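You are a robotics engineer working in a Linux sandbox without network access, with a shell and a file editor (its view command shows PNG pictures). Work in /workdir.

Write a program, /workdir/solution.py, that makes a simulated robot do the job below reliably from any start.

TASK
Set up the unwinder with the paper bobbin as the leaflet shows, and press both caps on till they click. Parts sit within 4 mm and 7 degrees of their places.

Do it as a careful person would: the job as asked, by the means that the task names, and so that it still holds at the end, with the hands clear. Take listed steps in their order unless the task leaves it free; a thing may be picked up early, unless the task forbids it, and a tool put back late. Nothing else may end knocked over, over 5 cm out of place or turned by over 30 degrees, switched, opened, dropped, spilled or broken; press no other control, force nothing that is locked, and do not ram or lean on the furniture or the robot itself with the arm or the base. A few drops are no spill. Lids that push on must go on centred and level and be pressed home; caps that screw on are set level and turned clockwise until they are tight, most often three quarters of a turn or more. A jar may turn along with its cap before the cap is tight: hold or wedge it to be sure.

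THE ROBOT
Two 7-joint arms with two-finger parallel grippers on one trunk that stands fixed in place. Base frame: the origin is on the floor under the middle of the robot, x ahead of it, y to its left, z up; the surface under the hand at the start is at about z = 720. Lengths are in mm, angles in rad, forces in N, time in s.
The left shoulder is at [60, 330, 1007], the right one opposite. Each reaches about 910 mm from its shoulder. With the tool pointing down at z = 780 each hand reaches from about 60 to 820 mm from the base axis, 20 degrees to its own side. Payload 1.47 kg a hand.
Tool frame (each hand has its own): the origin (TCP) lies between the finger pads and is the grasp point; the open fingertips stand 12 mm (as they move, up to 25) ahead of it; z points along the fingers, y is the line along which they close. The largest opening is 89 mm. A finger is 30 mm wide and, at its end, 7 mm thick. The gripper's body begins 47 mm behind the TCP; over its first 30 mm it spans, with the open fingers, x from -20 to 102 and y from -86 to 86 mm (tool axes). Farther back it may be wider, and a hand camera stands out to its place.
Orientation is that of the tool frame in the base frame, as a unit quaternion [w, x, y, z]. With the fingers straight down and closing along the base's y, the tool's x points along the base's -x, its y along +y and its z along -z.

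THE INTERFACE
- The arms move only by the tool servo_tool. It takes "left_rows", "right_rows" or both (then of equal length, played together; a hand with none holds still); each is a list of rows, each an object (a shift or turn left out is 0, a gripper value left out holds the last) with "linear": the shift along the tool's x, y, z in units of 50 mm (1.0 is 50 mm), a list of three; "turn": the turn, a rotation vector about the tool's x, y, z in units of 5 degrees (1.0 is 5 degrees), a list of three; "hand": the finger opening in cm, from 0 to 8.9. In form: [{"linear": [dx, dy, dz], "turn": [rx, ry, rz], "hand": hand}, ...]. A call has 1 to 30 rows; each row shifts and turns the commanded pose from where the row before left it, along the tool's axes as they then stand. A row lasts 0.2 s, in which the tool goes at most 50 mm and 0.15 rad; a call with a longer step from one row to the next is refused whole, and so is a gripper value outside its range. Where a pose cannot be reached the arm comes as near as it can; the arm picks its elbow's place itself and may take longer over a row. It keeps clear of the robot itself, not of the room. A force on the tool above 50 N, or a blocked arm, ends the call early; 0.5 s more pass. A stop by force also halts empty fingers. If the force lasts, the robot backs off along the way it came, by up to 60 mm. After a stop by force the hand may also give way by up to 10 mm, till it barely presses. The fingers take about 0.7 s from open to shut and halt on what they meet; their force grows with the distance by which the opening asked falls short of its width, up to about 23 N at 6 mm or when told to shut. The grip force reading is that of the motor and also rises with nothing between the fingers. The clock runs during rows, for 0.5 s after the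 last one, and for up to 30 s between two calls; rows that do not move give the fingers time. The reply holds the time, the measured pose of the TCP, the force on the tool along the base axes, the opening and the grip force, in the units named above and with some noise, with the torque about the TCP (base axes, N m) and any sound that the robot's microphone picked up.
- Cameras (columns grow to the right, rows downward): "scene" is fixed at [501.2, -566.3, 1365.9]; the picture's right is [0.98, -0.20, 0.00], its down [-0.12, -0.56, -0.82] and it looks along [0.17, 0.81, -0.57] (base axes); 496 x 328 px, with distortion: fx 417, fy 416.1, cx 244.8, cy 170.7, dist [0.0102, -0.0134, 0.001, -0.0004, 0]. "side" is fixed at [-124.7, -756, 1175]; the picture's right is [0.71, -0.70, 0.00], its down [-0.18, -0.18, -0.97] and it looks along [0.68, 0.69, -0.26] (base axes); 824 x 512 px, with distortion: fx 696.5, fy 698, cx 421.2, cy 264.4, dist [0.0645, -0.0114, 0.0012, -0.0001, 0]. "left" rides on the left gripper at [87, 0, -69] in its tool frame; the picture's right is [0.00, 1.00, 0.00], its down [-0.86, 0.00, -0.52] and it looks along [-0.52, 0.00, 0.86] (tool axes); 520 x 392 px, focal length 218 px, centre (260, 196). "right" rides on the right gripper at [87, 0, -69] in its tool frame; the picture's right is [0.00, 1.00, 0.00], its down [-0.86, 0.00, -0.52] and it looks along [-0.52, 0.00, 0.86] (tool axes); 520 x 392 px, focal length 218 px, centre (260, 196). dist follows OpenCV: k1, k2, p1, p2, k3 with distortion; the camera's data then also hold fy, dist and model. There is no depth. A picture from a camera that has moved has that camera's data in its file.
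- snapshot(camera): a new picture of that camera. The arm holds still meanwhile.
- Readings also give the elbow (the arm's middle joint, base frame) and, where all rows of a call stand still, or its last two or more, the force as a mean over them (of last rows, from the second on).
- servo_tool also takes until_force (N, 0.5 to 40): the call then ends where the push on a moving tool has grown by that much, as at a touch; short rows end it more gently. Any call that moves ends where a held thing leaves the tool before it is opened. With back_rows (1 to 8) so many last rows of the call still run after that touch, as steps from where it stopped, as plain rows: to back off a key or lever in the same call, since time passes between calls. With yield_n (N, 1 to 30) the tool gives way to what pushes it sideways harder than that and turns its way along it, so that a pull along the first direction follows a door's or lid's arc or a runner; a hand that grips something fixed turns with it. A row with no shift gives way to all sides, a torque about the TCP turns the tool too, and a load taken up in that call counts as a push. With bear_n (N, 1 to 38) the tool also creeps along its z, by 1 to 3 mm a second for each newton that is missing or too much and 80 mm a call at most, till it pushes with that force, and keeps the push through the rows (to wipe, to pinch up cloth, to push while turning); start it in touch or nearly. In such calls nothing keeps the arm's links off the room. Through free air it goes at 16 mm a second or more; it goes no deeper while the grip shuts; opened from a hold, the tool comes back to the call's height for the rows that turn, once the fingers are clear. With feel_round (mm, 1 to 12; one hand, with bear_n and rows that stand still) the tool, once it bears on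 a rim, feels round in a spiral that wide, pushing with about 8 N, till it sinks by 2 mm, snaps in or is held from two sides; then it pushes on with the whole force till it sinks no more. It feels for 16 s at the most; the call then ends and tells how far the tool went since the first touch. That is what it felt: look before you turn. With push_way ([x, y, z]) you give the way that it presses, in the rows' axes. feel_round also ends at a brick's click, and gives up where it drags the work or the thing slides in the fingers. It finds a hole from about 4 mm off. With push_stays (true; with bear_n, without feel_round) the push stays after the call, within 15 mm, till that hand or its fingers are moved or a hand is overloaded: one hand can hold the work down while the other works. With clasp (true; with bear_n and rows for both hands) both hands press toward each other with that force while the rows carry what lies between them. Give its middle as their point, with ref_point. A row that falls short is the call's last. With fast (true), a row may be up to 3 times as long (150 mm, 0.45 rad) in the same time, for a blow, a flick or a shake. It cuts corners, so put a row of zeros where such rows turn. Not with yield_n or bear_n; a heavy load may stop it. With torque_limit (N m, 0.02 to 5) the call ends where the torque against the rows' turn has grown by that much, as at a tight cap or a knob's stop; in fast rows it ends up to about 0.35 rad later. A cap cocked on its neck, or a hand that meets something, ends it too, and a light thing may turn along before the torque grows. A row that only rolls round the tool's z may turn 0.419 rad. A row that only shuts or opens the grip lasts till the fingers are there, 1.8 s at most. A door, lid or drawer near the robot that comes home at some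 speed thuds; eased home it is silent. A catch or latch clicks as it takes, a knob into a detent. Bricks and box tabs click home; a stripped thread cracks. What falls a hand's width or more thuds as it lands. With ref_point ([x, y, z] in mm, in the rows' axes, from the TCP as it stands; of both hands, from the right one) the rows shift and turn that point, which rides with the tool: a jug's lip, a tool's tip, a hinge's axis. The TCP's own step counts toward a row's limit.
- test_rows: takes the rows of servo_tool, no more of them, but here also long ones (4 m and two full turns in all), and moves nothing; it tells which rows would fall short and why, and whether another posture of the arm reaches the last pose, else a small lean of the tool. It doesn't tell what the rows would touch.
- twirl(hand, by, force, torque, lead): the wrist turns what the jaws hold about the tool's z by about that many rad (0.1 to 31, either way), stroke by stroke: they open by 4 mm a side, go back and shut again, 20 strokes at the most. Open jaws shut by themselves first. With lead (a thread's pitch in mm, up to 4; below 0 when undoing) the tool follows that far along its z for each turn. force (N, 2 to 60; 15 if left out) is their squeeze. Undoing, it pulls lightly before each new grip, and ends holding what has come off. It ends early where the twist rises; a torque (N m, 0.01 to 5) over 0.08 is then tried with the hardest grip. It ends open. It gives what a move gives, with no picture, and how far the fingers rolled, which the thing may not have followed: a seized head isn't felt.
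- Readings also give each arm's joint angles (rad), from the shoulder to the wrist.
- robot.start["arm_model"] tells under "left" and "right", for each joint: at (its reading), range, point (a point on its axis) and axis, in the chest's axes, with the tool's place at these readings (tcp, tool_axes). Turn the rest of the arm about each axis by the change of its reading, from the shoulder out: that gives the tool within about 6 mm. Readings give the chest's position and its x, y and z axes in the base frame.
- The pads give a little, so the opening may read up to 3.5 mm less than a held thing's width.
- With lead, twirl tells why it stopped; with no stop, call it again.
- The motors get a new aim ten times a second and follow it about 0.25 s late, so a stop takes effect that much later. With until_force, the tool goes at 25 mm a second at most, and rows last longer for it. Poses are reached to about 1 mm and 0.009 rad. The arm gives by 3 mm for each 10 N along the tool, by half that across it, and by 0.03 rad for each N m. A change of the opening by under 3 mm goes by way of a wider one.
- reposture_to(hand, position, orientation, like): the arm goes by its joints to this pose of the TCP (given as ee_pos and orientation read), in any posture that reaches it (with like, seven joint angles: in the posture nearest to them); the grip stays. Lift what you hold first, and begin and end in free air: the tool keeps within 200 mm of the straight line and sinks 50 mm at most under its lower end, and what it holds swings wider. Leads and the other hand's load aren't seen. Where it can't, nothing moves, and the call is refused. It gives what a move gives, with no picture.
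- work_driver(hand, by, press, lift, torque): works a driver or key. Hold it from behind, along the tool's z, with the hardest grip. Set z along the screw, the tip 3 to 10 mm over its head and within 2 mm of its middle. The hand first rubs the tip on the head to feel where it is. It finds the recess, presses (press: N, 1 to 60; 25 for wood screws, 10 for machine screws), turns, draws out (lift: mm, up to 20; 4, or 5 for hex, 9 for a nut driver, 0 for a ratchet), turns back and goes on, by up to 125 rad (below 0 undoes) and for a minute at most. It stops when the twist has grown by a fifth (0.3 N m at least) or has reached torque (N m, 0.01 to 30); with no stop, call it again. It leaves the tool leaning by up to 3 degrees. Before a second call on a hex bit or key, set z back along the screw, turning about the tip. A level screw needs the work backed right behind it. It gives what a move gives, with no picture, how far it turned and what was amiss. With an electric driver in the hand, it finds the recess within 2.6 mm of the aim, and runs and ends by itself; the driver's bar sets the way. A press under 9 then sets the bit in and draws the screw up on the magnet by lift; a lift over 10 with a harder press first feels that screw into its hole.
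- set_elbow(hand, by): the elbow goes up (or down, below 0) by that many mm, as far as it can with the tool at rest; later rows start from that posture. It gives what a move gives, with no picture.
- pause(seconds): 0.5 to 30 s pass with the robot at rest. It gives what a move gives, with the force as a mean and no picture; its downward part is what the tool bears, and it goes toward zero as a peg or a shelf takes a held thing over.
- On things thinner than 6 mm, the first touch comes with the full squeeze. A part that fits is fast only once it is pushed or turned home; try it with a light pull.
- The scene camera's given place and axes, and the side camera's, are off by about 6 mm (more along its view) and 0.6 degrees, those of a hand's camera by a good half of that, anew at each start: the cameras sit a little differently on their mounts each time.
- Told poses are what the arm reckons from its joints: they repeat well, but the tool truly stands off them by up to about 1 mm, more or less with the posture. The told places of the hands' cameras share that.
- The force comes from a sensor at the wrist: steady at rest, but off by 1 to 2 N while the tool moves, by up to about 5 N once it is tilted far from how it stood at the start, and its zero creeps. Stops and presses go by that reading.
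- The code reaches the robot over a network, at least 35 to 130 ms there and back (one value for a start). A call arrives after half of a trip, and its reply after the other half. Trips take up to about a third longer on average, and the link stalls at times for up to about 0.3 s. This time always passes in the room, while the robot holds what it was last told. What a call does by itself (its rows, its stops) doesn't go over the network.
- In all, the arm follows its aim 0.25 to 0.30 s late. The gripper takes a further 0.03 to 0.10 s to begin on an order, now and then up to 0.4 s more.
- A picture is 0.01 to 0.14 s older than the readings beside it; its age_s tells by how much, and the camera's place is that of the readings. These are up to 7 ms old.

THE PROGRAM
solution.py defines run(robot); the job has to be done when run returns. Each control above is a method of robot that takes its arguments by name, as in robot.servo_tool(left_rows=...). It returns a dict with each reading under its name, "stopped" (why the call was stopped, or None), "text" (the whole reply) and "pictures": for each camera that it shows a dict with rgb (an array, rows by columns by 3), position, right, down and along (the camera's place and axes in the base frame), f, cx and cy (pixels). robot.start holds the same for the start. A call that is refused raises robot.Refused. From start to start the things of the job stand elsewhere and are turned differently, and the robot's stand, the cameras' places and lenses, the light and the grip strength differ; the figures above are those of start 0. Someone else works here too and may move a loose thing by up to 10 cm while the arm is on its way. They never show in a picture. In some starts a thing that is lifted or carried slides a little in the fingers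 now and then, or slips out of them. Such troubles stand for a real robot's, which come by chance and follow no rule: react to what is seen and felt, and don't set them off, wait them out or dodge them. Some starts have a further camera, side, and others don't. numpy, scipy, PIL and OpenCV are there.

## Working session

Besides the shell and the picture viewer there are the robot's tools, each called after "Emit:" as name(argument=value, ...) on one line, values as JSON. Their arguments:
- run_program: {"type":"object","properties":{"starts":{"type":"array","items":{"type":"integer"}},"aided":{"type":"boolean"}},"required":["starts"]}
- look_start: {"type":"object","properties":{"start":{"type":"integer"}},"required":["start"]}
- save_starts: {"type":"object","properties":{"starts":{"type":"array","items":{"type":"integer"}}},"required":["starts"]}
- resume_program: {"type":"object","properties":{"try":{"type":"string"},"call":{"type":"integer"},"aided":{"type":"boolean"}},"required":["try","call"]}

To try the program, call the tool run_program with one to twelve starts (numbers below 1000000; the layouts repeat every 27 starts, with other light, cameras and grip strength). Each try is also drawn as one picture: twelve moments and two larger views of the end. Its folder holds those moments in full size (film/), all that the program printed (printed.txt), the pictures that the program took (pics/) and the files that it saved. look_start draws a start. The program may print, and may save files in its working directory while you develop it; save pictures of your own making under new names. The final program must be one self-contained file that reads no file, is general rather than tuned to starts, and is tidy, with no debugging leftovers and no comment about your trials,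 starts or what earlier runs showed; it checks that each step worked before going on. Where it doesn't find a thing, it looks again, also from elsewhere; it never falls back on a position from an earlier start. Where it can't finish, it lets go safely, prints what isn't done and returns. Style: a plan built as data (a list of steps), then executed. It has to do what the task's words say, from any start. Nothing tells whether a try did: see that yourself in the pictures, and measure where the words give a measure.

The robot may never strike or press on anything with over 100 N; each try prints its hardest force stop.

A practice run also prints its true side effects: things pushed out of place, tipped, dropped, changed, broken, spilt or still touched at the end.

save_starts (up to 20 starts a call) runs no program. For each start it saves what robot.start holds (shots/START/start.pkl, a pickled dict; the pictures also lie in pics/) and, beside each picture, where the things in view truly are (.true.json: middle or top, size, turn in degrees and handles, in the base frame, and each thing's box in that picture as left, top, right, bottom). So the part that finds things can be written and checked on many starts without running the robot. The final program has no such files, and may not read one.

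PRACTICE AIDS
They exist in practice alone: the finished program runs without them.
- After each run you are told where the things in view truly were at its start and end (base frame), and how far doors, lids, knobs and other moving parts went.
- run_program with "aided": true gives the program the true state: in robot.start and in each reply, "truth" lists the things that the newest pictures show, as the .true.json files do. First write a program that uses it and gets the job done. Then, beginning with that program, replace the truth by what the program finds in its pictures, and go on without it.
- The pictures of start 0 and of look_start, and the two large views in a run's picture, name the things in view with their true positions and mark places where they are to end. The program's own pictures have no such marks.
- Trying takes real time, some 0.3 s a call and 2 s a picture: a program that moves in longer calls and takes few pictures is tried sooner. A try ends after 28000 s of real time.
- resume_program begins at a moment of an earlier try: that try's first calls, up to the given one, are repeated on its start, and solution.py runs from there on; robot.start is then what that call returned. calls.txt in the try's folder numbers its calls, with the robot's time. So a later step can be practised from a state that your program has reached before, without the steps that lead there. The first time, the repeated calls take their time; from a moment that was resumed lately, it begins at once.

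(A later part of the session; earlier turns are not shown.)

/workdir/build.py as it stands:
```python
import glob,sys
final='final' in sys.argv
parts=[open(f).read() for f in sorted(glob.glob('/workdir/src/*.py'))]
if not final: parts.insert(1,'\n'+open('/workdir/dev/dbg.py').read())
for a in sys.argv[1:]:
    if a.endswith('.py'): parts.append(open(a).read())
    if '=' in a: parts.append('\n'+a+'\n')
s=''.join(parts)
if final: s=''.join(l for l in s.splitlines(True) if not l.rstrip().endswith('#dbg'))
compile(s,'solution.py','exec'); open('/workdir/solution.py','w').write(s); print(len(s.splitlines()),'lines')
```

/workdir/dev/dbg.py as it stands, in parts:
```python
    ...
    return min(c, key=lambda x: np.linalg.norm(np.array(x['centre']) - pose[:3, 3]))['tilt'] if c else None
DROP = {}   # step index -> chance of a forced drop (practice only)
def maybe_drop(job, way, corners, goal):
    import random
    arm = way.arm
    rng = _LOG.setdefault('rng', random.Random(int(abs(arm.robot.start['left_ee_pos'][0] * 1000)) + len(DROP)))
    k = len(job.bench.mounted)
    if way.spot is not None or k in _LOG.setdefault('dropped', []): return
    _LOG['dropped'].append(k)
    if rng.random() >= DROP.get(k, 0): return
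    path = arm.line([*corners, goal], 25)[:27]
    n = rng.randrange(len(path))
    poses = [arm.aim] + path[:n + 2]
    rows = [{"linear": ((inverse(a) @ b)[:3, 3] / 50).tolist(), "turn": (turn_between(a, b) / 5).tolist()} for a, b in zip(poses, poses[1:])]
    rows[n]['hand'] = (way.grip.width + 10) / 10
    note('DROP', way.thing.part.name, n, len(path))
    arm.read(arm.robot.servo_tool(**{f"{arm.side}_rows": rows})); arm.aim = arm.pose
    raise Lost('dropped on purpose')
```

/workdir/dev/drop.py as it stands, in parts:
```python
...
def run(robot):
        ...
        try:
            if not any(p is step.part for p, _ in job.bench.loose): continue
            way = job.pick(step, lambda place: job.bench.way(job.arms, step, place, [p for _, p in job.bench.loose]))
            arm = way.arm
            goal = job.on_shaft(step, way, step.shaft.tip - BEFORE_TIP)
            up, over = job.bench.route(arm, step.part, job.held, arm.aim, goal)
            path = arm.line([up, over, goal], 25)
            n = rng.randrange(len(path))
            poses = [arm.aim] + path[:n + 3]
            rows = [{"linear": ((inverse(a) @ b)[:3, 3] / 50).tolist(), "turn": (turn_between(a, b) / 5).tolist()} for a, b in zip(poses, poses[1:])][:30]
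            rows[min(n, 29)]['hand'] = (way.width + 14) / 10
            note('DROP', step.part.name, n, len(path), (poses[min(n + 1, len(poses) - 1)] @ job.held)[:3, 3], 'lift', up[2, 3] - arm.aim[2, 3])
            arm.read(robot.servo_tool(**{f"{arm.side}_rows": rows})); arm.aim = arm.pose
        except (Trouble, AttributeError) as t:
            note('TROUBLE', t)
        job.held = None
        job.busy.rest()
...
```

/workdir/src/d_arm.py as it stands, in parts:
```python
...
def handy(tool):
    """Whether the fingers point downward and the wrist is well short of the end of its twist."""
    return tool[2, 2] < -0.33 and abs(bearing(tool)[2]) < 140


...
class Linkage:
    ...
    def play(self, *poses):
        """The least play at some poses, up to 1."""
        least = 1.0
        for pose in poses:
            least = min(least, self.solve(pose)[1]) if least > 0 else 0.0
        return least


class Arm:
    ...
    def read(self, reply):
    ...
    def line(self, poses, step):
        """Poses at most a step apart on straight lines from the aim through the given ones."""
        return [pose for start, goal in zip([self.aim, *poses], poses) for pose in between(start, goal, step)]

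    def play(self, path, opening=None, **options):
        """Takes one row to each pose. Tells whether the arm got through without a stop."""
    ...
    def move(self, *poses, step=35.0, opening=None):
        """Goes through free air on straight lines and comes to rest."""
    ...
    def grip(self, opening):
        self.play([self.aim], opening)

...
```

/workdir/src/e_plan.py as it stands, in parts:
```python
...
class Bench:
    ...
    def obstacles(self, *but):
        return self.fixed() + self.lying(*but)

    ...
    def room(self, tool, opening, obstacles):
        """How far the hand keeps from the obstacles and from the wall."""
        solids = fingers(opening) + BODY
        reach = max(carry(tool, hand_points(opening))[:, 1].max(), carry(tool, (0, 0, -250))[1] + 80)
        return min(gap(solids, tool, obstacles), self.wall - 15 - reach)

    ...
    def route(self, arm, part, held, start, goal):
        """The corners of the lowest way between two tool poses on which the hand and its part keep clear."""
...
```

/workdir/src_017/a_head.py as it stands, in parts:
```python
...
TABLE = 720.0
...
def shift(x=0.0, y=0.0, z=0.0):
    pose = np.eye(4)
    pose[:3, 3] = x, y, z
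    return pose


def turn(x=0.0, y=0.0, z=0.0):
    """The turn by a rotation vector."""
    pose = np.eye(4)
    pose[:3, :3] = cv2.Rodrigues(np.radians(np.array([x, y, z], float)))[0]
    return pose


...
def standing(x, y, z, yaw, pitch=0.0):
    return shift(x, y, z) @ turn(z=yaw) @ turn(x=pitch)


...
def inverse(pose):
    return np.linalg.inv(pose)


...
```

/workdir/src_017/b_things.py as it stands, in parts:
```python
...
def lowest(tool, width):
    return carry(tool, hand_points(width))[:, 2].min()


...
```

```bash
cd /workdir && python3 - <<'EOF'
s=open('/workdir/dev/dbg.py').read()
s=s.replace("""    path = arm.line([*corners, goal], 25)[:27]
    n = rng.randrange(len(path))
""","""    path = arm.line([*corners, goal], 25)[:27]
    n = rng.randrange(len(path))
    part = way.thing.part
    if part.radius < 30 and rng.random() < ROLL:
        for _ in range(30):
            x, y, yaw = rng.uniform(-90, 90), rng.uniform(-170, -140), rng.uniform(-80, 80)
            at = arm.stand @ standing(x, y, part.radius + 16, yaw) @ turn(y=-way.roll * way.grip.on_faces)
            way_ = at[:3, 0] * (1, 1, 0); way_ = way_ / np.linalg.norm(way_) * np.sign(way_[1])
            tool = at @ inverse(job.held); end = shift(*way_ * 36) @ tool
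            obs = job.bench.obstacles()
            if abs(yaw) > 40 and handy(tool) and arm.linkage.play(tool, end) > 0.4 and lowest(tool, 50) > TABLE + 8 and min(job.bench.room(p, way.grip.width + 10, obs) for p in (tool, end)) > 8:
                arm.move(*job.bench.route(arm, part, job.held, arm.aim, tool), tool, step=25)
                path = arm.line([end], 12); n = 0
                break
""").replace("DROP = {} ","ROLL = 0\nDROP = {} ")
s=s.replace("poses = [arm.aim] + path[:n + 2]","poses = [arm.aim] + path[:n + 3]")
open('/workdir/dev/dbg.py','w').write(s)
EOF
python3 build.py "DROP={0:.3,1:.3,2:.4,3:.4,4:.3,5:.5,6:.3,7:.5}" "ROLL=0.5"
```

```text
1800 lines
```

Emit:
run_program(starts=[102,104,106,107,111,112,113,114,115,116,117,118], aided=true)

```text
start 102: the program ran to its end; ended at 1003 s after 587 calls; force stops 0; side effects: none; picture: runs/018_start102/film.png
truly, at the start (base frame, mm): brake disc middle [609.0, 328.0, 752.0], turned 178.0 degrees; side flange middle [705.0, 360.0, 787.0], turned 178.0 degrees; wooden hub middle [687.0, -113.0, 746.0], turned -141.0 degrees; paper bobbin middle [805.0, -167.0, 777.0], turned -141.0 degrees; side flange middle [703.0, 290.0, 787.0], turned 178.0 degrees; guide roller middle [554.0, 330.0, 740.0], turned 178.0 degrees; axle cap middle [707.0, -209.0, 742.0], turned 59.0 degrees; pin cap middle [647.0, -183.0, 738.0], turned -69.0 degrees; bobbin cradle middle [743.0, -174.0, 730.0], turned -112.0 degrees; flange rack middle [654.0, 326.0, 739.0], turned -92.0 degrees
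truly, at the end (base frame, mm): brake disc middle [705.0, 51.0, 824.0], turned 0.0 degrees; side flange middle [705.0, -12.0, 824.0], turned 180.0 degrees; wooden hub middle [705.0, 15.0, 824.0], turned 0.0 degrees; paper bobbin middle [705.0, 16.0, 824.0], turned 180.0 degrees; side flange middle [705.0, 42.0, 825.0], turned 0.0 degrees; guide roller middle [613.0, 15.0, 782.0], turned 0.0 degrees; axle cap middle [705.0, -28.0, 825.0], turned 0.0 degrees; pin cap middle [613.0, -25.0, 782.0], turned 180.0 degrees; flange rack middle [654.0, 327.0, 739.0], turned -92.0 degrees
truly, parts that move: brown mailer left inner wall turns from 90 (shut) to 0 (open) degrees: 0 at the start, 0 to 0 on the way, 0 at the end; brown mailer left wall top turns from 90 (shut) to 0 (open) degrees: 0 at the start, 0 to 0 on the way, 0 at the end
paper bobbin: dropped on purpose
side flange: it slipped out of the fingers
axle cap: it does not go on to the shaft
guide roller: dropped on purpose
pin cap: dropped on purpose

start 104: the program ran to its end; ended at 866 s after 480 calls; force stops 0; side effects: none; picture: runs/018_start104/film.png
truly, at the start (base frame, mm): brake disc middle [661.0, 404.0, 752.0], turned -154.0 degrees; side flange middle [731.0, 477.0, 787.0], turned -154.0 degrees; wooden hub middle [586.0, -46.0, 746.0], turned -132.0 degrees; paper bobbin middle [711.0, -82.0, 777.0], turned -132.0 degrees; side flange middle [761.0, 414.0, 787.0], turned -154.0 degrees; guide roller middle [611.0, 380.0, 740.0], turned -154.0 degrees; axle cap middle [620.0, -138.0, 742.0], turned 67.0 degrees; pin cap middle [557.0, -121.0, 738.0], turned -61.0 degrees
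truly, at the end (base frame, mm): brake disc middle [705.0, 201.0, 825.0], turned -1.0 degrees; side flange middle [705.0, 138.0, 825.0], turned 180.0 degrees; wooden hub middle [705.0, 165.0, 824.0], turned 0.0 degrees; paper bobbin middle [705.0, 166.0, 824.0], turned -54.0 degrees; side flange middle [705.0, 192.0, 824.0], turned 0.0 degrees; guide roller middle [613.0, 165.0, 782.0], turned 0.0 degrees; axle cap middle [705.0, 122.0, 825.0], turned 0.0 degrees; pin cap middle [613.0, 125.0, 782.0], turned 180.0 degrees; orange packet middle [655.0, -400.0, 728.0], turned -6.0 degrees
truly, parts that move: brown mailer left inner wall turns from 90 (shut) to 0 (open) degrees: 0 at the start, 0 to 0 on the way, 0 at the end; brown mailer left wall top turns from 90 (shut) to 0 (open) degrees: 0 at the start, 0 to 0 on the way, 0 at the end
side flange: dropped on purpose
wooden hub: dropped on purpose
paper bobbin: dropped on purpose
pin cap: dropped on purpose

start 106: the program ran to its end; ended at 630 s after 352 calls; force stops 0; side effects: none; picture: runs/018_start106/film.png
truly, at the start (base frame, mm): brake disc middle [694.0, 485.0, 752.0], turned 149.0 degrees; side flange middle [794.0, 466.0, 787.0], turned 149.0 degrees; wooden hub middle [695.0, 49.0, 746.0], turned -137.0 degrees; paper bobbin middle [817.0, 3.0, 777.0], turned -137.0 degrees; side flange middle [758.0, 406.0, 787.0], turned 149.0 degrees; guide roller middle [647.0, 513.0, 740.0], turned 149.0 degrees; axle cap middle [722.0, -46.0, 742.0], turned 63.0 degrees; pin cap middle [660.0, -24.0, 738.0], turned -66.0 degrees; flange rack middle [733.0, 461.0, 739.0], turned -121.0 degrees; bobbin cradle middle [755.0, -8.0, 730.0], turned -108.0 degrees
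truly, at the end (base frame, mm): brake disc middle [705.0, 201.0, 825.0], turned 0.0 degrees; side flange middle [705.0, 138.0, 825.0], turned 180.0 degrees; wooden hub middle [705.0, 165.0, 824.0], turned 0.0 degrees; paper bobbin middle [705.0, 166.0, 823.0], turned 180.0 degrees; side flange middle [705.0, 192.0, 825.0], turned 0.0 degrees; guide roller middle [613.0, 165.0, 782.0], turned -180.0 degrees; axle cap middle [705.0, 122.0, 825.0], turned 0.0 degrees; pin cap middle [613.0, 125.0, 782.0], turned 180.0 degrees; orange packet middle [655.0, -400.0, 728.0], turned -6.0 degrees
guide roller: dropped on purpose
guide roller: the fingers met something on their way to it

start 107: the program ran to its end; ended at 863 s after 486 calls; force stops 0; side effects: none; picture: runs/018_start107/film.png
truly, at the start (base frame, mm): brake disc middle [708.0, 318.0, 752.0], turned -176.0 degrees; side flange middle [800.0, 359.0, 787.0], turned -176.0 degrees; wooden hub middle [558.0, -74.0, 746.0], turned -117.0 degrees; paper bobbin middle [688.0, -76.0, 777.0], turned -117.0 degrees; side flange middle [805.0, 289.0, 787.0], turned -176.0 degrees; guide roller middle [653.0, 315.0, 740.0], turned -176.0 degrees; axle cap middle [615.0, -154.0, 742.0], turned 82.0 degrees; pin cap middle [550.0, -154.0, 738.0], turned -46.0 degrees; bobbin cradle middle [634.0, -107.0, 730.0], turned -89.0 degrees; flange rack middle [753.0, 321.0, 739.0], turned -86.0 degrees
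truly, at the end (base frame, mm): brake disc middle [705.0, 101.0, 825.0], turned 180.0 degrees; side flange middle [705.0, 38.0, 824.0], turned 180.0 degrees; wooden hub middle [705.0, 65.0, 824.0], turned 0.0 degrees; paper bobbin middle [705.0, 66.0, 823.0], turned 180.0 degrees; side flange middle [705.0, 92.0, 825.0], turned 180.0 degrees; guide roller middle [613.0, 65.0, 782.0], turned 0.0 degrees; axle cap middle [705.0, 22.0, 825.0], turned 0.0 degrees; pin cap middle [613.0, 25.0, 782.0], turned 0.0 degrees
side flange: dropped on purpose
paper bobbin: dropped on purpose
side flange: it is not between the fingers
guide roller: dropped on purpose

start 111: the program ran to its end; ended at 1600 s after 874 calls; force stops 0; side effects: none; picture: runs/018_start111/film.png
truly, at the start (base frame, mm): brake disc middle [665.0, 323.0, 752.0], turned 173.0 degrees; side flange middle [763.0, 347.0, 787.0], turned 173.0 degrees; wooden hub middle [687.0, -227.0, 746.0], turned -112.0 degrees; paper bobbin middle [816.0, -219.0, 777.0], turned -112.0 degrees; side flange middle [755.0, 278.0, 787.0], turned 173.0 degrees; guide roller middle [610.0, 330.0, 740.0], turned 173.0 degrees; axle cap middle [750.0, -302.0, 742.0], turned 87.0 degrees; pin cap middle [685.0, -308.0, 738.0], turned -41.0 degrees
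truly, at the end (base frame, mm): brake disc middle [705.0, 52.0, 824.0], turned 0.0 degrees; side flange middle [705.0, -11.0, 824.0], turned 0.0 degrees; wooden hub middle [705.0, 16.0, 824.0], turned 0.0 degrees; paper bobbin middle [705.0, 16.0, 823.0], turned -180.0 degrees; side flange middle [705.0, 43.0, 825.0], turned 0.0 degrees; guide roller middle [613.0, 15.0, 782.0], turned 0.0 degrees; axle cap middle [705.0, -28.0, 825.0], turned 180.0 degrees; pin cap middle [613.0, -25.0, 782.0], turned 0.0 degrees
truly, parts that move: brown mailer left back ear turns from 90 (shut) to 0 (open) degrees: 0 at the start, 0 to 0 on the way, 0 at the end; brown mailer left lid wing turns from 90 (shut) to 0 (open) degrees: 0 at the start, 0 to 0 on the way, 0 at the end; brown mailer left inner wall turns from 90 (shut) to 0 (open) degrees: 0 at the start, 0 to 0 on the way, 0 at the end; brown mailer back wall turns from 90 (shut) to 0 (open) degrees: -0 at the start, -0 to -0 on the way, -0 at the end; brown mailer lid turns from 90 (shut) to 0 (open) degrees: -0 at the start, -0 to -0 on the way, -0 at the end; brown mailer left wall top turns from 90 (shut) to 0 (open) degrees: 0 at the start, 0 to 0 on the way, 0 at the end; brown mailer left outer wall turns from 90 (shut) to 0 (open) degrees: -0 at the start, -0 to -0 on the way, -0 at the end; brown mailer left front ear turns from 90 (shut) to 0 (open) degrees: -0 at the start, -0 to -0 on the way, -0 at the end
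side flange: it slipped out of the fingers
side flange: the fingers met something on their way to it
side flange: it is not between the fingers
side flange: it slipped out of the fingers
side flange: it slipped out of the fingers
side flange: it slipped out of the fingers
side flange: it slipped out of the fingers
side flange: it is not between the fingers
side flange: it slipped out of the fingers
axle cap: dropped on purpose
axle cap: it is not between the fingers
guide roller: dropped on purpose

start 112: the program ran to its end; ended at 816 s after 451 calls; force stops 0; side effects: none; picture: runs/018_start112/film.png
truly, at the start (base frame, mm): brake disc middle [632.0, 397.0, 752.0], turned -180.0 degrees; side flange middle [727.0, 433.0, 787.0], turned -180.0 degrees; wooden hub middle [685.0, 38.0, 746.0], turned -107.0 degrees; paper bobbin middle [813.0, 60.0, 777.0], turned -107.0 degrees; side flange middle [728.0, 363.0, 787.0], turned -180.0 degrees; guide roller middle [577.0, 397.0, 740.0], turned -180.0 degrees; axle cap middle [755.0, -30.0, 742.0], turned 93.0 degrees; pin cap middle [692.0, -42.0, 738.0], turned -35.0 degrees; flange rack middle [677.0, 397.0, 739.0], turned -90.0 degrees
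truly, at the end (base frame, mm): brake disc middle [705.0, 201.0, 824.0], turned 0.0 degrees; side flange middle [705.0, 138.0, 825.0], turned 0.0 degrees; wooden hub middle [705.0, 165.0, 825.0], turned 0.0 degrees; paper bobbin middle [705.0, 166.0, 823.0], turned 180.0 degrees; side flange middle [705.0, 192.0, 825.0], turned -2.0 degrees; guide roller middle [613.0, 165.0, 782.0], turned 0.0 degrees; axle cap middle [705.0, 122.0, 825.0], turned 0.0 degrees; pin cap middle [613.0, 125.0, 782.0], turned 0.0 degrees; orange packet middle [655.0, -400.0, 728.0], turned -6.0 degrees; flange rack middle [677.0, 397.0, 739.0], turned -90.0 degrees
truly, parts that move: brown mailer left inner wall turns from 90 (shut) to 0 (open) degrees: 0 at the start, 0 to 0 on the way, 0 at the end
paper bobbin: dropped on purpose
pin cap: dropped on purpose

start 113: the program ran to its end; ended at 878 s after 497 calls; force stops 2, the hardest at 55 N; side effects: none; picture: runs/018_start113/film.png
truly, at the start (base frame, mm): brake disc middle [655.0, 282.0, 752.0], turned 168.0 degrees; side flange middle [755.0, 296.0, 787.0], turned 168.0 degrees; wooden hub middle [684.0, -163.0, 746.0], turned -131.0 degrees; paper bobbin middle [810.0, -196.0, 777.0], turned -131.0 degrees; side flange middle [741.0, 227.0, 787.0], turned 168.0 degrees; guide roller middle [601.0, 293.0, 740.0], turned 168.0 degrees; axle cap middle [720.0, -254.0, 742.0], turned 69.0 degrees; pin cap middle [657.0, -239.0, 738.0], turned -60.0 degrees
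truly, at the end (base frame, mm): brake disc middle [705.0, 52.0, 825.0], turned 0.0 degrees; side flange middle [705.0, -11.0, 824.0], turned -180.0 degrees; wooden hub middle [705.0, 16.0, 824.0], turned 0.0 degrees; paper bobbin middle [705.0, 16.0, 824.0], turned -180.0 degrees; side flange middle [705.0, 43.0, 824.0], turned 0.0 degrees; guide roller middle [613.0, 2.0, 782.0], turned 180.0 degrees; axle cap middle [705.0, -28.0, 825.0], turned 0.0 degrees; pin cap middle [643.0, 19.0, 728.0], turned 119.0 degrees
truly, parts that move: brown mailer left inner wall turns from 90 (shut) to 0 (open) degrees: 0 at the start, 0 to 0 on the way, 0 at the end; brown mailer left wall top turns from 90 (shut) to 0 (open) degrees: 0 at the start, 0 to 0 on the way, 0 at the end; brown mailer left outer wall turns from 90 (shut) to 0 (open) degrees: -0 at the start, -0 to -0 on the way, -0 at the end; brown mailer left back ear turns from 90 (shut) to 0 (open) degrees: 0 at the start, 0 to 0 on the way, 0 at the end
brake disc: dropped on purpose
brake disc: the left arm was stopped in row 7 (left hand): the force on the tool passed its limit at 55 N (the readings are from after the stop); the commanded pose is now the measured one
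wooden hub: dropped on purpose
pin cap: dropped on purpose
pin cap: it slipped out of the fingers
pin cap: the fingers met something on their way to it
Stopped: the pin cap lies where no hand can take it. Not put on: pin cap.

start 114: the program ran to its end; ended at 235 s after 143 calls; force stops 0; side effects: none; picture: runs/018_start114/film.png
truly, at the start (base frame, mm): brake disc middle [661.0, 222.0, 752.0], turned -170.0 degrees; side flange middle [749.0, 273.0, 787.0], turned -170.0 degrees; wooden hub middle [624.0, -204.0, 746.0], turned -119.0 degrees; paper bobbin middle [754.0, -211.0, 777.0], turned -119.0 degrees; side flange middle [761.0, 204.0, 787.0], turned -170.0 degrees; guide roller middle [607.0, 213.0, 740.0], turned -170.0 degrees; axle cap middle [678.0, -286.0, 742.0], turned 80.0 degrees; pin cap middle [613.0, -284.0, 738.0], turned -48.0 degrees; bobbin cradle middle [698.0, -240.0, 730.0], turned -91.0 degrees; flange rack middle [705.0, 230.0, 739.0], turned -80.0 degrees
truly, at the end (base frame, mm): brake disc middle [705.0, 48.0, 824.0], turned 180.0 degrees; side flange middle [749.0, 273.0, 788.0], turned -169.0 degrees; wooden hub middle [624.0, -204.0, 746.0], turned -119.0 degrees; paper bobbin middle [754.0, -211.0, 777.0], turned -119.0 degrees; side flange middle [830.0, -801.0, 728.0], turned 105.0 degrees; guide roller middle [607.0, 213.0, 740.0], turned -169.0 degrees; axle cap middle [678.0, -286.0, 742.0], turned 80.0 degrees; pin cap middle [613.0, -284.0, 738.0], turned -48.0 degrees
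truly, parts that move: brown mailer left inner wall turns from 90 (shut) to 0 (open) degrees: -0 at the start, -0 to -0 on the way, -0 at the end; brown mailer left wall top turns from 90 (shut) to 0 (open) degrees: -0 at the start, -0 to -0 on the way, -0 at the end; brown mailer left outer wall turns from 90 (shut) to 0 (open) degrees: 0 at the start, 0 to 0 on the way, 0 at the end; brown mailer left front ear turns from 90 (shut) to 0 (open) degrees: 0 at the start, 0 to 0 on the way, 0 at the end; brown mailer left back ear turns from 90 (shut) to 0 (open) degrees: 0 at the start, 0 to 0 on the way, 0 at the end
side flange: dropped on purpose
Stopped: the side flange was not found. Not put on: side flange, wooden hub, paper bobbin, side flange, axle cap, guide roller, pin cap.

start 115: the program ran to its end; ended at 140 s after 82 calls; force stops 0; side effects: none; picture: runs/018_start115/film.png
truly, at the start (base frame, mm): brake disc middle [654.0, 305.0, 752.0], turned -176.0 degrees; side flange middle [746.0, 348.0, 787.0], turned -176.0 degrees; wooden hub middle [630.0, -81.0, 746.0], turned -131.0 degrees; paper bobbin middle [756.0, -115.0, 777.0], turned -131.0 degrees; side flange middle [751.0, 278.0, 787.0], turned -176.0 degrees; guide roller middle [599.0, 301.0, 740.0], turned -176.0 degrees; axle cap middle [666.0, -173.0, 742.0], turned 68.0 degrees; pin cap middle [603.0, -157.0, 738.0], turned -60.0 degrees; bobbin cradle middle [695.0, -132.0, 730.0], turned -103.0 degrees
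truly, at the end (base frame, mm): brake disc middle [910.0, 127.0, 724.0], turned -52.0 degrees; side flange middle [746.0, 348.0, 787.0], turned -176.0 degrees; wooden hub middle [630.0, -81.0, 746.0], turned -131.0 degrees; paper bobbin middle [756.0, -115.0, 777.0], turned -131.0 degrees; side flange middle [751.0, 278.0, 787.0], turned -176.0 degrees; guide roller middle [599.0, 301.0, 740.0], turned -176.0 degrees; axle cap middle [666.0, -173.0, 742.0], turned 68.0 degrees; pin cap middle [603.0, -157.0, 738.0], turned -60.0 degrees
brake disc: dropped on purpose
Stopped: the brake disc lies where no hand can take it. Not put on: brake disc, side flange, wooden hub, paper bobbin, side flange, axle cap, guide roller, pin cap.

start 116: the program ran to its end; ended at 534 s after 308 calls; force stops 0; side effects: none; picture: runs/018_start116/film.png
truly, at the start (base frame, mm): brake disc middle [645.0, 271.0, 752.0], turned -174.0 degrees; side flange middle [736.0, 315.0, 787.0], turned -174.0 degrees; wooden hub middle [688.0, -101.0, 746.0], turned -153.0 degrees; paper bobbin middle [792.0, -179.0, 777.0], turned -153.0 degrees; side flange middle [743.0, 245.0, 787.0], turned -174.0 degrees; guide roller middle [591.0, 265.0, 740.0], turned -174.0 degrees; axle cap middle [687.0, -199.0, 742.0], turned 47.0 degrees; pin cap middle [634.0, -161.0, 738.0], turned -82.0 degrees
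truly, at the end (base frame, mm): brake disc middle [705.0, 101.0, 824.0], turned 0.0 degrees; side flange middle [705.0, 38.0, 825.0], turned -180.0 degrees; wooden hub middle [705.0, 65.0, 825.0], turned 0.0 degrees; paper bobbin middle [705.0, 66.0, 823.0], turned 0.0 degrees; side flange middle [705.0, 92.0, 825.0], turned 0.0 degrees; guide roller middle [613.0, 65.0, 782.0], turned 0.0 degrees; axle cap middle [705.0, 22.0, 825.0], turned 0.0 degrees; pin cap middle [613.0, 25.0, 782.0], turned 0.0 degrees
wooden hub: dropped on purpose

start 117: the program ran to its end; ended at 1182 s after 651 calls; force stops 0; side effects: none; picture: runs/018_start117/film.png
truly, at the start (base frame, mm): brake disc middle [659.0, 229.0, 752.0], turned -156.0 degrees; side flange middle [732.0, 300.0, 787.0], turned -156.0 degrees; wooden hub middle [610.0, -225.0, 746.0], turned -120.0 degrees; paper bobbin middle [740.0, -234.0, 777.0], turned -120.0 degrees; side flange middle [760.0, 236.0, 787.0], turned -156.0 degrees; guide roller middle [608.0, 207.0, 740.0], turned -156.0 degrees; axle cap middle [663.0, -308.0, 742.0], turned 79.0 degrees; pin cap middle [598.0, -305.0, 738.0], turned -49.0 degrees
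truly, at the end (base frame, mm): brake disc middle [705.0, 52.0, 825.0], turned 0.0 degrees; side flange middle [705.0, -12.0, 824.0], turned -180.0 degrees; wooden hub middle [705.0, 16.0, 824.0], turned 0.0 degrees; paper bobbin middle [705.0, 16.0, 823.0], turned 0.0 degrees; side flange middle [705.0, 43.0, 825.0], turned -180.0 degrees; guide roller middle [613.0, 15.0, 782.0], turned 0.0 degrees; axle cap middle [705.0, -28.0, 825.0], turned 0.0 degrees; pin cap middle [613.0, -25.0, 782.0], turned 0.0 degrees; bobbin cradle middle [685.0, -263.0, 730.0], turned -92.0 degrees
truly, parts that move: brown mailer left inner wall turns from 90 (shut) to 0 (open) degrees: 0 at the start, 0 to 0 on the way, 0 at the end; brown mailer left wall top turns from 90 (shut) to 0 (open) degrees: 0 at the start, 0 to 0 on the way, 0 at the end; brown mailer left outer wall turns from 90 (shut) to 0 (open) degrees: -0 at the start, -0 to -0 on the way, -0 at the end; brown mailer left back ear turns from 90 (shut) to 0 (open) degrees: 0 at the start, 0 to 0 on the way, 0 at the end; brown mailer left front ear turns from 90 (shut) to 0 (open) degrees: -0 at the start, -0 to -0 on the way, -0 at the end; brown mailer left lid wing turns from 90 (shut) to 0 (open) degrees: 0 at the start, 0 to 0 on the way, 0 at the end
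side flange: dropped on purpose
side flange: it slipped out of the fingers
side flange: it slipped out of the fingers
side flange: it slipped out of the fingers
paper bobbin: dropped on purpose
pin cap: it is not between the fingers
pin cap: dropped on purpose

start 118: the program ran to its end; ended at 647 s after 361 calls; force stops 0; side effects: none; picture: runs/018_start118/film.png
truly, at the start (base frame, mm): brake disc middle [635.0, 272.0, 752.0], turned 165.0 degrees; side flange middle [736.0, 282.0, 787.0], turned 165.0 degrees; wooden hub middle [610.0, -80.0, 746.0], turned -140.0 degrees; paper bobbin middle [730.0, -132.0, 777.0], turned -140.0 degrees; side flange middle [717.0, 214.0, 787.0], turned 165.0 degrees; guide roller middle [582.0, 287.0, 740.0], turned 165.0 degrees; axle cap middle [632.0, -176.0, 742.0], turned 60.0 degrees; pin cap middle [572.0, -151.0, 738.0], turned -68.0 degrees; bobbin cradle middle [667.0, -140.0, 730.0], turned -111.0 degrees; flange rack middle [678.0, 261.0, 739.0], turned -105.0 degrees
truly, at the end (base frame, mm): brake disc middle [705.0, 51.0, 824.0], turned 0.0 degrees; side flange middle [705.0, -12.0, 824.0], turned 180.0 degrees; wooden hub middle [705.0, 15.0, 824.0], turned 180.0 degrees; paper bobbin middle [705.0, 16.0, 823.0], turned 0.0 degrees; side flange middle [705.0, 42.0, 825.0], turned 0.0 degrees; guide roller middle [613.0, 15.0, 782.0], turned 0.0 degrees; axle cap middle [705.0, -28.0, 825.0], turned 0.0 degrees; pin cap middle [613.0, -25.0, 782.0], turned 0.0 degrees; flange rack middle [678.0, 261.0, 739.0], turned -105.0 degrees
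truly, parts that move: brown mailer left inner wall turns from 90 (shut) to 0 (open) degrees: 0 at the start, 0 to 0 on the way, 0 at the end; brown mailer left lid wing turns from 90 (shut) to 0 (open) degrees: 0 at the start, 0 to 0 on the way, 0 at the end
wooden hub: dropped on purpose
```

```bash
cd /workdir; W=200 dev/lg 018_start113 | grep -v -E "enter|slide|route|cand" | awk '$1<230' | sed -n '3,$p' | cut -c1-190; echo ....; W=200 dev/lg 018_start113 | grep -v -E "enter|slide|route" | sed -n '/seated guide/,$p' | cut -c1-190
```

```text
  58.5 hover brake disc left [ -2.9 -14.7 -11.1] 25 [655.3 281.8 751.7 -12.8  -0. ] [ 0.3  0.3 -0. ] [ 0.  -0.  -1.6] 0.55 true [-0.4  0.2  0.3] (0, 0, 0)
  66.9 gripped 8.8 9 [ 0.3  0.2 -0.4]
  70.4 in hand [-1.   0.1 -0.8] [-0.1 -0.   0.2] 0.71 true [-0.6  0.  -0.8]
  70.4 DROP brake disc 11 21
  74.8    . l [677.9  53.2 924.4] F [0.6 0.  0.6] w 18.8  heard: thud
  74.8 TROUBLE dropped on purpose
  82.2 seated brake disc [0. 0. 0.] [0. 0. 0.] 0.0
  87.9 seated brake disc [-0.   1.6 -0. ] [17.9  0.  -0.4] 0.05
  93.5 seated brake disc [ 0.  -0.6  0. ] [13.7 -0.   0. ] 0.01
 127.6 examine brake disc 4 [689.5 151.7 724.5  23.4  90. ] 0.6 true [-0.1 -0.5  0.9] 0 
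 142.3 spots 240 23 8
 148.7 hover side flange left [ -3.3 -14.6 -12.7] 0.0 [740.3 227.5 787.7 -12.5   0. ] [ 0.5  0.1 -0. ] [0.  0.  0.2] 0.49 true [ 0.8 -0.4 -0.7] (0, 0, 0)
 157.0 gripped 9.2 9 [-0.3 -0.2 -0.7]
 165.1 in hand [-0.2 -0.  -1. ] [0.  0.  0.1] 0.84 true [-0.2 -0.7 -0.7]
 170.2 down [ 0.9  0.1 -0.2] [1.5 0.3 1.5]
 188.5    . l [592.3 392.7 963.6] F [1.8 1.2 2.2] w 88.8 stopped (left hand): the force on the tool passed its limit at 50 N (the readings are from after the stop); the commanded pose is now
 194.1 examine side flange 3 [694.8 417.3 779.8  -0.2   0. ] 0.89 true [ 0.2 -0.3  0.2] 90 
 208.5 hover brake disc left [-40.  -37.8 -46.6] 75 [689.2 151.3 724.5  91.5  90. ] [-0.3 -0.4 -0. ] [0. 0. 0.] 0.54 true [ 0.4 -0.5  0.8] (0, 0, 0)
 216.7 gripped 47.6 47.8 [ 0.3 -0.3 -0.4]
 220.1 in hand [ 0.1  0.  -0. ] [-0.7  0.  -0.2] 0.61 true [ 0.1 -0.4 -0.5]
 229.5 in hand [-0.   0.  -0.9] [-1.  0. -0.] 0.79 true [ 0.6  0.1 -1.2]
....
 638.8 seated guide roller [-0.7 -1.1 -0.2] [-0.8 -0.  -0.1] 0.86
 650.9 hover pin cap right [  -0.     0.  -105.4] 25 [ 657.6 -238.2  738.3  -11.2    0. ] [ 0.7  1.5 -0. ] [0.  0.  4.3] 0.64 true [-0.4 -0.9  0.7] (0, 0, 0)
 650.9 hollow [0.05, 0.011]
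 658.9 gripped 20.4 21.0 [-0.1 -0.3 -0.8]
 662.4 in hand [0.3 0.  0.1] [-0.   0.  -0.1] 0.64 true [-0.1 -1.3  0. ]
 662.4 DROP pin cap 3 12
 664.5 TROUBLE dropped on purpose
 669.9 seated pin cap [0. 0. 0.] [0. 0. 0.] 0.0
 676.2 seated pin cap [-0.1 -0.1 -0. ] [13.9 -0.   0.3] 0.0
 682.5 seated pin cap [-0.  -2.5 -0. ] [14.   0.  -0.1] 0.0
 687.8   cand pin cap (([ 655.4, -198.7,  734.5,   -6.5,    0. ]), 0.81)
 711.2 examine pin cap 4 [ 655.8 -198.5  738.3   -6.6    0. ] 0.76 true [0.2 0.5 0.7] 90 [-0.0, 0.02, 0.0, 0.09]
 724.2 hover pin cap right [  0.   -0.  -96.6] 25 [ 656.3 -197.7  738.3   -6.7    0. ] [ 0.5  0.8 -0.1] [ 0.  -0.  -0.1] 0.59 true [-0.2 -0.4  0.7] (0, 0, 0)
 724.2 hollow [0.054, 0.01]
 732.1 gripped 20.8 21.0 [-0.1 -0.2 -0.2]
 735.5 in hand [ 0.1 -0.   0.9] [-0.  -0.  -0.1] 0.69 true [-0.1 -0.5  0.9]
 739.1    . r [604.2 -50.6 802.9] F [-0.9 -0.1  0.1] w 0.0 stopped in row 12 (right hand): the held thing left the tool; the commanded pose is now the measured one 
 740.3 TROUBLE it slipped out of the fingers
 742.1 seated pin cap [0. 0. 0.] [0. 0. 0.] 0.0
 748.6 seated pin cap [-0.1 -0.1 -0. ] [13.9 -0.   0.1] 0.01
 755.0 seated pin cap [-0.   1.2 -0. ] [14. -0.  0.] 0.0
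 760.2   cand pin cap (([ 642.6,   15.1,  734.9, -175.4,   72.1]), 0.78)
 786.2 examine pin cap 4 [642.8  19.5 728.  120.6  90. ] 0.72 true [ 0.3 -0.   0.4] 180 [0.45, 0.25, 0.09, 0.02]
 797.3 spots -30 14 2
 805.2 spots -300 77 2
 814.8 spots 240 51 2
 820.6 spots -30 14 2
 839.0 TROUBLE the fingers met something on their way to it
 864.5 examine pin cap 4 [ 642.6   18.8  728.  -133.7   90. ] 0.76 true [-0.2 -0.  -0.4] 180 [0.45, 0.25, 0.09, 0.04]
 864.5 GIVE UP the pin cap lies where no hand can take it
```

```bash
cd /workdir && W=200 dev/lg 018_start114 | grep -v -E "enter|slide|route" | sed -n '/DROP/,$p' | cut -c1-170;  W=200 dev/lg 018_start115 | grep -v -E "enter|slide|route" | sed -n '/DROP/,$p' | cut -c1-170; python3 dev/drops.py 018 | cut -c5-
```

```text
 130.3 DROP side flange 10 19
 134.5    . l [688.4 -16.5 977.5] F [ 0.3  0.7 -0.1] w 18.5  heard: thud
 134.5 TROUBLE dropped on purpose
 141.8 seated side flange [-0.6 -5.6  0.4] [-0.5  0.  -0.6] 0.0
 146.9 seated side flange [-0.1  0.2  0. ] [17.7 -0.  -0.4] 0.0
 152.1 seated side flange [ 0.   2.9 -0. ] [-11.9   0.    2.2] 0.0
 157.3   cand side flange (([745.8, 267.4, 783.9,  16.1,  -0. ]), 0.14)
 162.6   cand side flange (([735.5, 275.1, 783.9,   0.4,  -0. ]), 0.1) (([ 767.4,  238.7,  767.3, -169.9,   49.2]), 0.07) (([793.3, 279.4, 783.9,  -0.9,  -0. ]), 0.03)
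 168.0   cand side flange (([749. , 278.5, 779.1, 177.1,  20.7]), 0.13) (([ 772.1,  232.6,  765.7, -173.5,   53.3]), 0.0)
 178.8   cand side flange (([ 630.9, -223.6,  783.9,   70.8,    0. ]), 0.06)
 183.5   cand side flange (([753.1, 226.5, 772.6,  45.2,  20.6]), 0.32)
 211.8 examine side flange 4 [749.4 268.3 787.7  12.5  -0. ] 0.17 true [0.6 4.6 0.3] 90 
 222.9   cand side flange (([751.2, 269.9, 783.9,  10. ,   0. ]), 0.0) (([ 779.6,  230.8,  748.9, -171.5,   68.3]), 0.0)
 231.5   cand side flange (([ 613.3, -270.5,  783.9,   71.5,   -0. ]), 0.07) (([ 747.7, -224.9,  781.5,  109.6,   25.6]), 0.02)
 231.5 GIVE UP the side flange was not found
  71.4 DROP brake disc 12 19
  76.0 TROUBLE dropped on purpose
  83.8 seated brake disc [0. 0. 0.] [0. 0. 0.] 0.0
  89.2 seated brake disc [-0.   2.2 -0. ] [18.5  0.  -0.9] 0.09
  94.8 seated brake disc [ 0.1 -2.9  0. ] [-14.6   0.    0.5] 0.01
 100.0   cand brake disc (([901.2, 124.8, 735.7, -81.8,  79.6]), 0.32) (([608.9, 112.5, 747.9,  81. ,   0. ]), 0.0) (([726.4, 129.8, 742.8, -90. ,  50. ]), 0.0)
 127.3 examine brake disc 4 [910.1 126.4 724.4 -89.6  90. ] 0.65 true [-0.1 -0.4 -0.6] 180 
 127.3 GIVE UP the brake disc lies where no hand can take it
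102 paper bobbin hand [  31 -164  147] rest [  98 -221   58] tilt 90
102 side flange  hand [-22 304 280] rest [ -2 304  68] tilt 90
102 guide roller hand [-138  176  143] rest [-150  231   20] tilt 90
102 pin cap      hand [-101 -106   80] rest [ -74 -136   11] tilt 90
104 side flange  hand [ 16  93 257] rest [64 97  9] tilt 175
104 wooden hub   hand [ -77 -202   95] rest [-117 -253   26] tilt 90
104 paper bobbin hand [ -18 -220  146] rest [   8 -288   57] tilt 90
104 pin cap      hand [-125 -223   82] rest [-131 -284   19] tilt 90
106 guide roller hand [-68 203 168] rest [-47 279  22] tilt 94
107 side flange  hand [ 44  89 256] rest [91 98 12] tilt 173
107 paper bobbin hand [ -27 -148  146] rest [ -18 -182   57] tilt 90
107 side flange  hand [ 72 252 160] rest [ 92 253  68] tilt 90
107 guide roller hand [-59 163 191] rest [-52 211  20] tilt 90
111 side flange  hand [  4  67 258] rest [ 30 104   9] tilt 176
111 side flange  hand [ 0 89 41] rest [ 31 106   9] tilt 176
111 side flange  hand [ 26 142  80] rest [ 31 106   9] tilt 176
111 side flange  hand [-138  127  104] rest [-39 105   9] tilt 176
111 side flange  hand [-68 101 128] rest [-34 120   4] tilt 180
111 side flange  hand [-72 140 103] rest [-35  97   9] tilt 175
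111 side flange  hand [-47 130  37] rest [-34  97   9] tilt 175
111 side flange  hand [-26 -99 162] rest [ -84 -179    4] tilt 0
111 axle cap     hand [  18 -240  105] rest [  39 -320   17] tilt 180
111 axle cap     hand [  32 -320   38] rest [ 117 -328   17] tilt 180
111 guide roller hand [-97  76 168] rest [-93 136  12] tilt 90
112 paper bobbin hand [ -27 -114  143] rest [ 16 -98  54] tilt 62
112 pin cap      hand [-115 -146   48] rest [ -87 -158   11] tilt 90
113 brake disc   hand [-27  -4 204] rest [-15  94   4] tilt 0
113 wooden hub   hand [  -9 -152  105] rest [ -15 -199   26] tilt 90
113 pin cap      hand [ -75 -208   84] rest [ -49 -255   19] tilt 90
113 pin cap      hand [-101 -108   83] rest [-62 -38   8] tilt 180
114 side flange  hand [-17 -73 258] rest [ 44 216  68] tilt 90
115 brake disc   hand [-17 -72 204] rest [205  21   4] tilt 180
116 wooden hub   hand [ -84 -135   46] rest [ -79 -139   18] tilt 90
117 side flange  hand [-23 -95 196] rest [ -11 -177    4] tilt 180
117 side flange  hand [ -98 -172   89] rest [  43 -208    9] tilt 175
117 side flange  hand [  25 -272  206] rest [ -40 -212   10] tilt 175
117 side flange  hand [ -34 -196  167] rest [ -72 -197    9] tilt 176
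117 paper bobbin hand [ -20 -115  148] rest [  11 -176   50] tilt 90
117 pin cap      hand [-107 -369   38] rest [-102 -308   19] tilt 90
117 pin cap      hand [-114 -148   47] rest [-112 -179    8] tilt 180
118 wooden hub   hand [ -35 -123  120] rest [ -23 -146   26] tilt 90
```

```bash
cd /workdir && W=230 dev/lg 018_start111 | grep -E "hover side|gripped|TROUBLE|down|left the tool|in hand" | sed -n '4,48p' | sed 's/stopped in //; s/: the held.*//; s/ true.*//' | cut -c1-150; dev/lg 018_start113 178 196 | cut -c1-150; grep -A3 -B8 "55 N" runs/018_start113/log.txt | grep -v view | head -12 | cut -c1-170
```

```text
 112.3 hover side flange left [ -3.1 -24.8  -7.2] 25 [755.7 277.6 787.8  -6.8   0. ] [ 0.7 -0.   0.1] [0.  0.  0.4] 0.49
 120.4 gripped 9.2 9 [ 0.2 -0.1 -0.3]
 123.9 in hand [-0.4  0.2 -0.7] [ 0.   0.  -0.4] 0.67
 128.0    . l [709.4 124.3 978.1] F [ 0.2 -0.3 -1.5] w 0.0 row 13 (left hand)
 129.2 TROUBLE it slipped out of the fingers
 195.5 hover side flange left [-40.  -37.7 -46.7] 0.0 [735.  160.7 729.6  -2.2  86. ] [ 0.3 -0.5 -2.6] [-4.  -0.   0.5] 0.67
 204.8 TROUBLE the fingers met something on their way to it
 255.2 hover side flange left [-41.3 -36.3 -48.7] 0.0 [735.  160.6 729.5   1.6  85.8] [ 0.1 -0.7 -2.7] [-4.1 -0.   0.8] 0.69
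 264.1 gripped 0.0 54.43 [ 2.9 -0.4 -1.3]
 264.1 TROUBLE it is not between the fingers
 265.3    . l [696.3 157.9 765.3] F [ 0.2  0.5 -0.3] w 0.0 row 4 (left hand)
 314.3 hover side flange left [ -0.5 -45.   -0.6] 0.0 [735.4 163.1 729.3   3.6  85.9] [-0.2 -0.8 -2.8] [-3.7 -0.1  1.7] 0.69
 322.9 gripped 53.1 54.43 [ 0.  -0.3 -0.1]
 326.9    . l [731.5 199.  800. ] F [ 0.5 -0.2 -0.2] w 0.0 row 5 (left hand)
 328.2 TROUBLE it slipped out of the fingers
 378.4 hover side flange left [  6.7 -44.5   8.6] 0.0 [736.1 162.7 729.1  -0.6  85.7] [-0.  -0.5 -3.1] [-4.2 -0.   1.2] 0.7
 387.1 gripped 52.8 54.43 [ 0.4  0.4 -0.6]
 397.4    . l [566.6 183.3 822.5] F [ 0.1 -0.6 -1. ] w 0.0 row 30 (left hand)
 398.7 TROUBLE it slipped out of the fingers
 469.2 hover side flange left [-36.8 -30.8 -46.7] 0.0 [665.9 162.  729.3  -2.8  86.5] [ 0.3 -0.3  0.2] [ 0.5 -0.  -0.1] 0.72
 478.0 gripped 52.5 54.43 [ 0.4  0.  -0.7]
 483.3    . l [637.6 158.9 849.2] F [ 0.6  0.  -0.1] w 0.0 row 5 (left hand)
 484.5 TROUBLE it slipped out of the fingers
 554.5 hover side flange left [  2.7 -44.9   3.4] 0.0 [ 670.3  177.5  724.6 -101.6   90. ] [-0.5 -0.2  0. ] [0. 0. 0.] 0.78
 563.2 gripped 52.5 54.43 [ 0.7 -0.2 -0.1]
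 570.5    . l [632.5 196.9 823.3] F [ 0.1 -0.3 -1. ] w 0.0 row 14 (left hand)
 571.8 TROUBLE it slipped out of the fingers
 641.0 hover side flange left [  6.9 -54.6   7.2] 0.0 [669.5 154.  729.4   3.1  85.4] [-0.1 -0.5 -2.9] [-4.6 -0.   0.2] 0.66
 649.7 gripped 0.0 54.43 [ 3.1  1.3 -1.5]
 649.7 TROUBLE it is not between the fingers
 650.8    . l [648.3 189.  758.5] F [ 0.9  0.2 -0.9] w 0.0 row 3 (left hand)
 708.7 hover side flange right [ 11.2 -41.9  19.2] 0.0 [671.3 153.8 729.4  14.3  85.3] [ 0.   0.  -0.9] [-1.2 -0.   1.9] 0.73
 717.4 gripped 53.1 54.43 [-0.2  0.1 -0.3]
 729.8 in hand [0.5 0.  0.2] [ 1.1  0.  -0.4] 0.81
 735.8 down [-0.4  0.1  0.1] [ 0.4  0.4 -0.1]
 784.4 hover side flange left [-12.3 -21.8 -29.5] 25 [645.3 -90.4 780.  -29.6   0. ] [-0.3 -0.2 -0.3] [-0.   0.  -0.1] 0.59
 793.0 gripped 9.2 9 [ 0.1  0.3 -0.4]
 796.5 in hand [-0.6 -0.2  0.1] [ 0.4 -0.  -0. ] 0.83
 799.5    . l [679.  -41.5 881.9] F [ 0.9 -0.1 -0.8] w 0.0 row 9 (left hand)
 800.7 TROUBLE it slipped out of the fingers
 871.9 hover side flange right [ 16.3 -42.   21.2] 0.0 [ 621.7 -122.   724.9   59.7   90. ] [-0.3 -0.   0.1] [ 0. -0. -0.] 0.91
 880.3 gripped 52.5 54.43 [ 0.1  0.5 -0.4]
 890.1 in hand [1.5 0.  0.2] [-0.1  0.   0.5] 0.86
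 896.1 down [ 1.  -0.5 -0.7] [0.6 0.  0. ]
 941.4 hover side flange right [ 12.4 -21.7  29.7] 25 [ 652.8 -123.   779.7   29.5   -0. ] [-0.3  0.1  0.2] [-0.   0.  -0.2] 0.75
 178.0    . l [651.8 416.9 980.1] F [1.6 0.4 1.2] w 15.6  
 179.4    . l [651.5 417.5 935.1] F [1.3 0.1 1.4] w 88.8  
 179.4    view 27
 180.8    . l [651.9 417.2 980.8] F [1.4 0.1 1.5] w 88.8  
 183.0    . l [652.6 328.7 980.7] F [1.7 0.2 0.9] w 88.8  
 184.6    . l [652.1 328.3 906.4] F [1.2 0.3 1. ] w 88.8  
 184.6    view 28
 186.3    . l [651.9 327.8 980.2] F [1.1 0.  0.8] w 88.8  
 188.5    . l [592.3 392.7 963.6] F [1.8 1.2 2.2] w 88.8 stopped (left hand): the force on the tool passed its limit at 50 N (the readings are from af
 189.7    . l [592.2 393.4 980.8] F [1.5 1.6 2.1] w 88.8  
 192.3    . l [652.2 290.1 980.4] F [1.6 0.6 0.7] w 88.8  
 194.1    . l [652.1 290.5 869. ] F [1.1 0.5 0.9] w 88.8  
 194.1    view 29
 194.1 examine side flange 3 [694.8 417.3 779.8  -0.2   0. ] 0.89 true [ 0.2 -0.3  0.2] 90 
 237.8    . l [695.  -41.3 827.6] F [-1.   2.7  1.5] w 47.2 j [ 1.4  1.8 -1.5  1.1  0.4  0.9 -0.1] FELT e row's line, as far along as the tool got 
 237.8 enter -74.2 [0. 0. 0.] 5 4.26 [-1.   2.7  1.5]
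 239.2    . l [694.8 -39.5 827.7] F [-1.6  1.4  0.8] w 47.2 j [ 1.4  1.8 -1.5  1.1  0.4  0.9 -0.1]  
 239.2 enter -74.2 [0. 0. 0.] 9 6.02 [-1.6  1.4  0.8]
 246.3    . l [694.8  27.5 827.9] F [-1.8  0.9  0.7] w 47.2 j [ 1.5  1.8 -1.5  1.4  0.4  0.7 -0.2] FELT e row's line, as far along as the tool got 
 246.3 slide brake disc 6 -1.26 [-1.8  0.9  0.7]
 247.3    . l [696.5  27.6 828.3] F [0.8 1.9 1.1] w 53.2 j [ 1.5  1.8 -1.5  1.4  0.4  0.7 -0.2]  
 248.7    . l [696.3  15.6 828.1] F [0.9 2.1 1.5] w 53.2 j [ 1.5  1.8 -1.5  1.4  0.4  0.7 -0.2]  
 250.5    . l [671.8   3.5 849.5] F [3.1 2.2 6.9] w 52.0 j [ 1.6  1.8 -1.5  1.4  0.3  0.9 -0.1] stopped in row 7 (left hand): the force on the tool passed its limit at 55
 250.5 TROUBLE the left arm was stopped in row 7 (left hand): the force on the tool passed its limit at 55 N (the readings are from after the stop); the commanded pose is
 252.3    . l [640.7 -19.9 852.1] F [0.7 2.4 1.5] w 46.8 j [ 1.7  1.8 -1.5  1.4  0.3  0.9 -0.1]  
 252.3 seated brake disc [-0.3 -0.8 -0.6] [-0.8  0.  -0.1] 0.72
```

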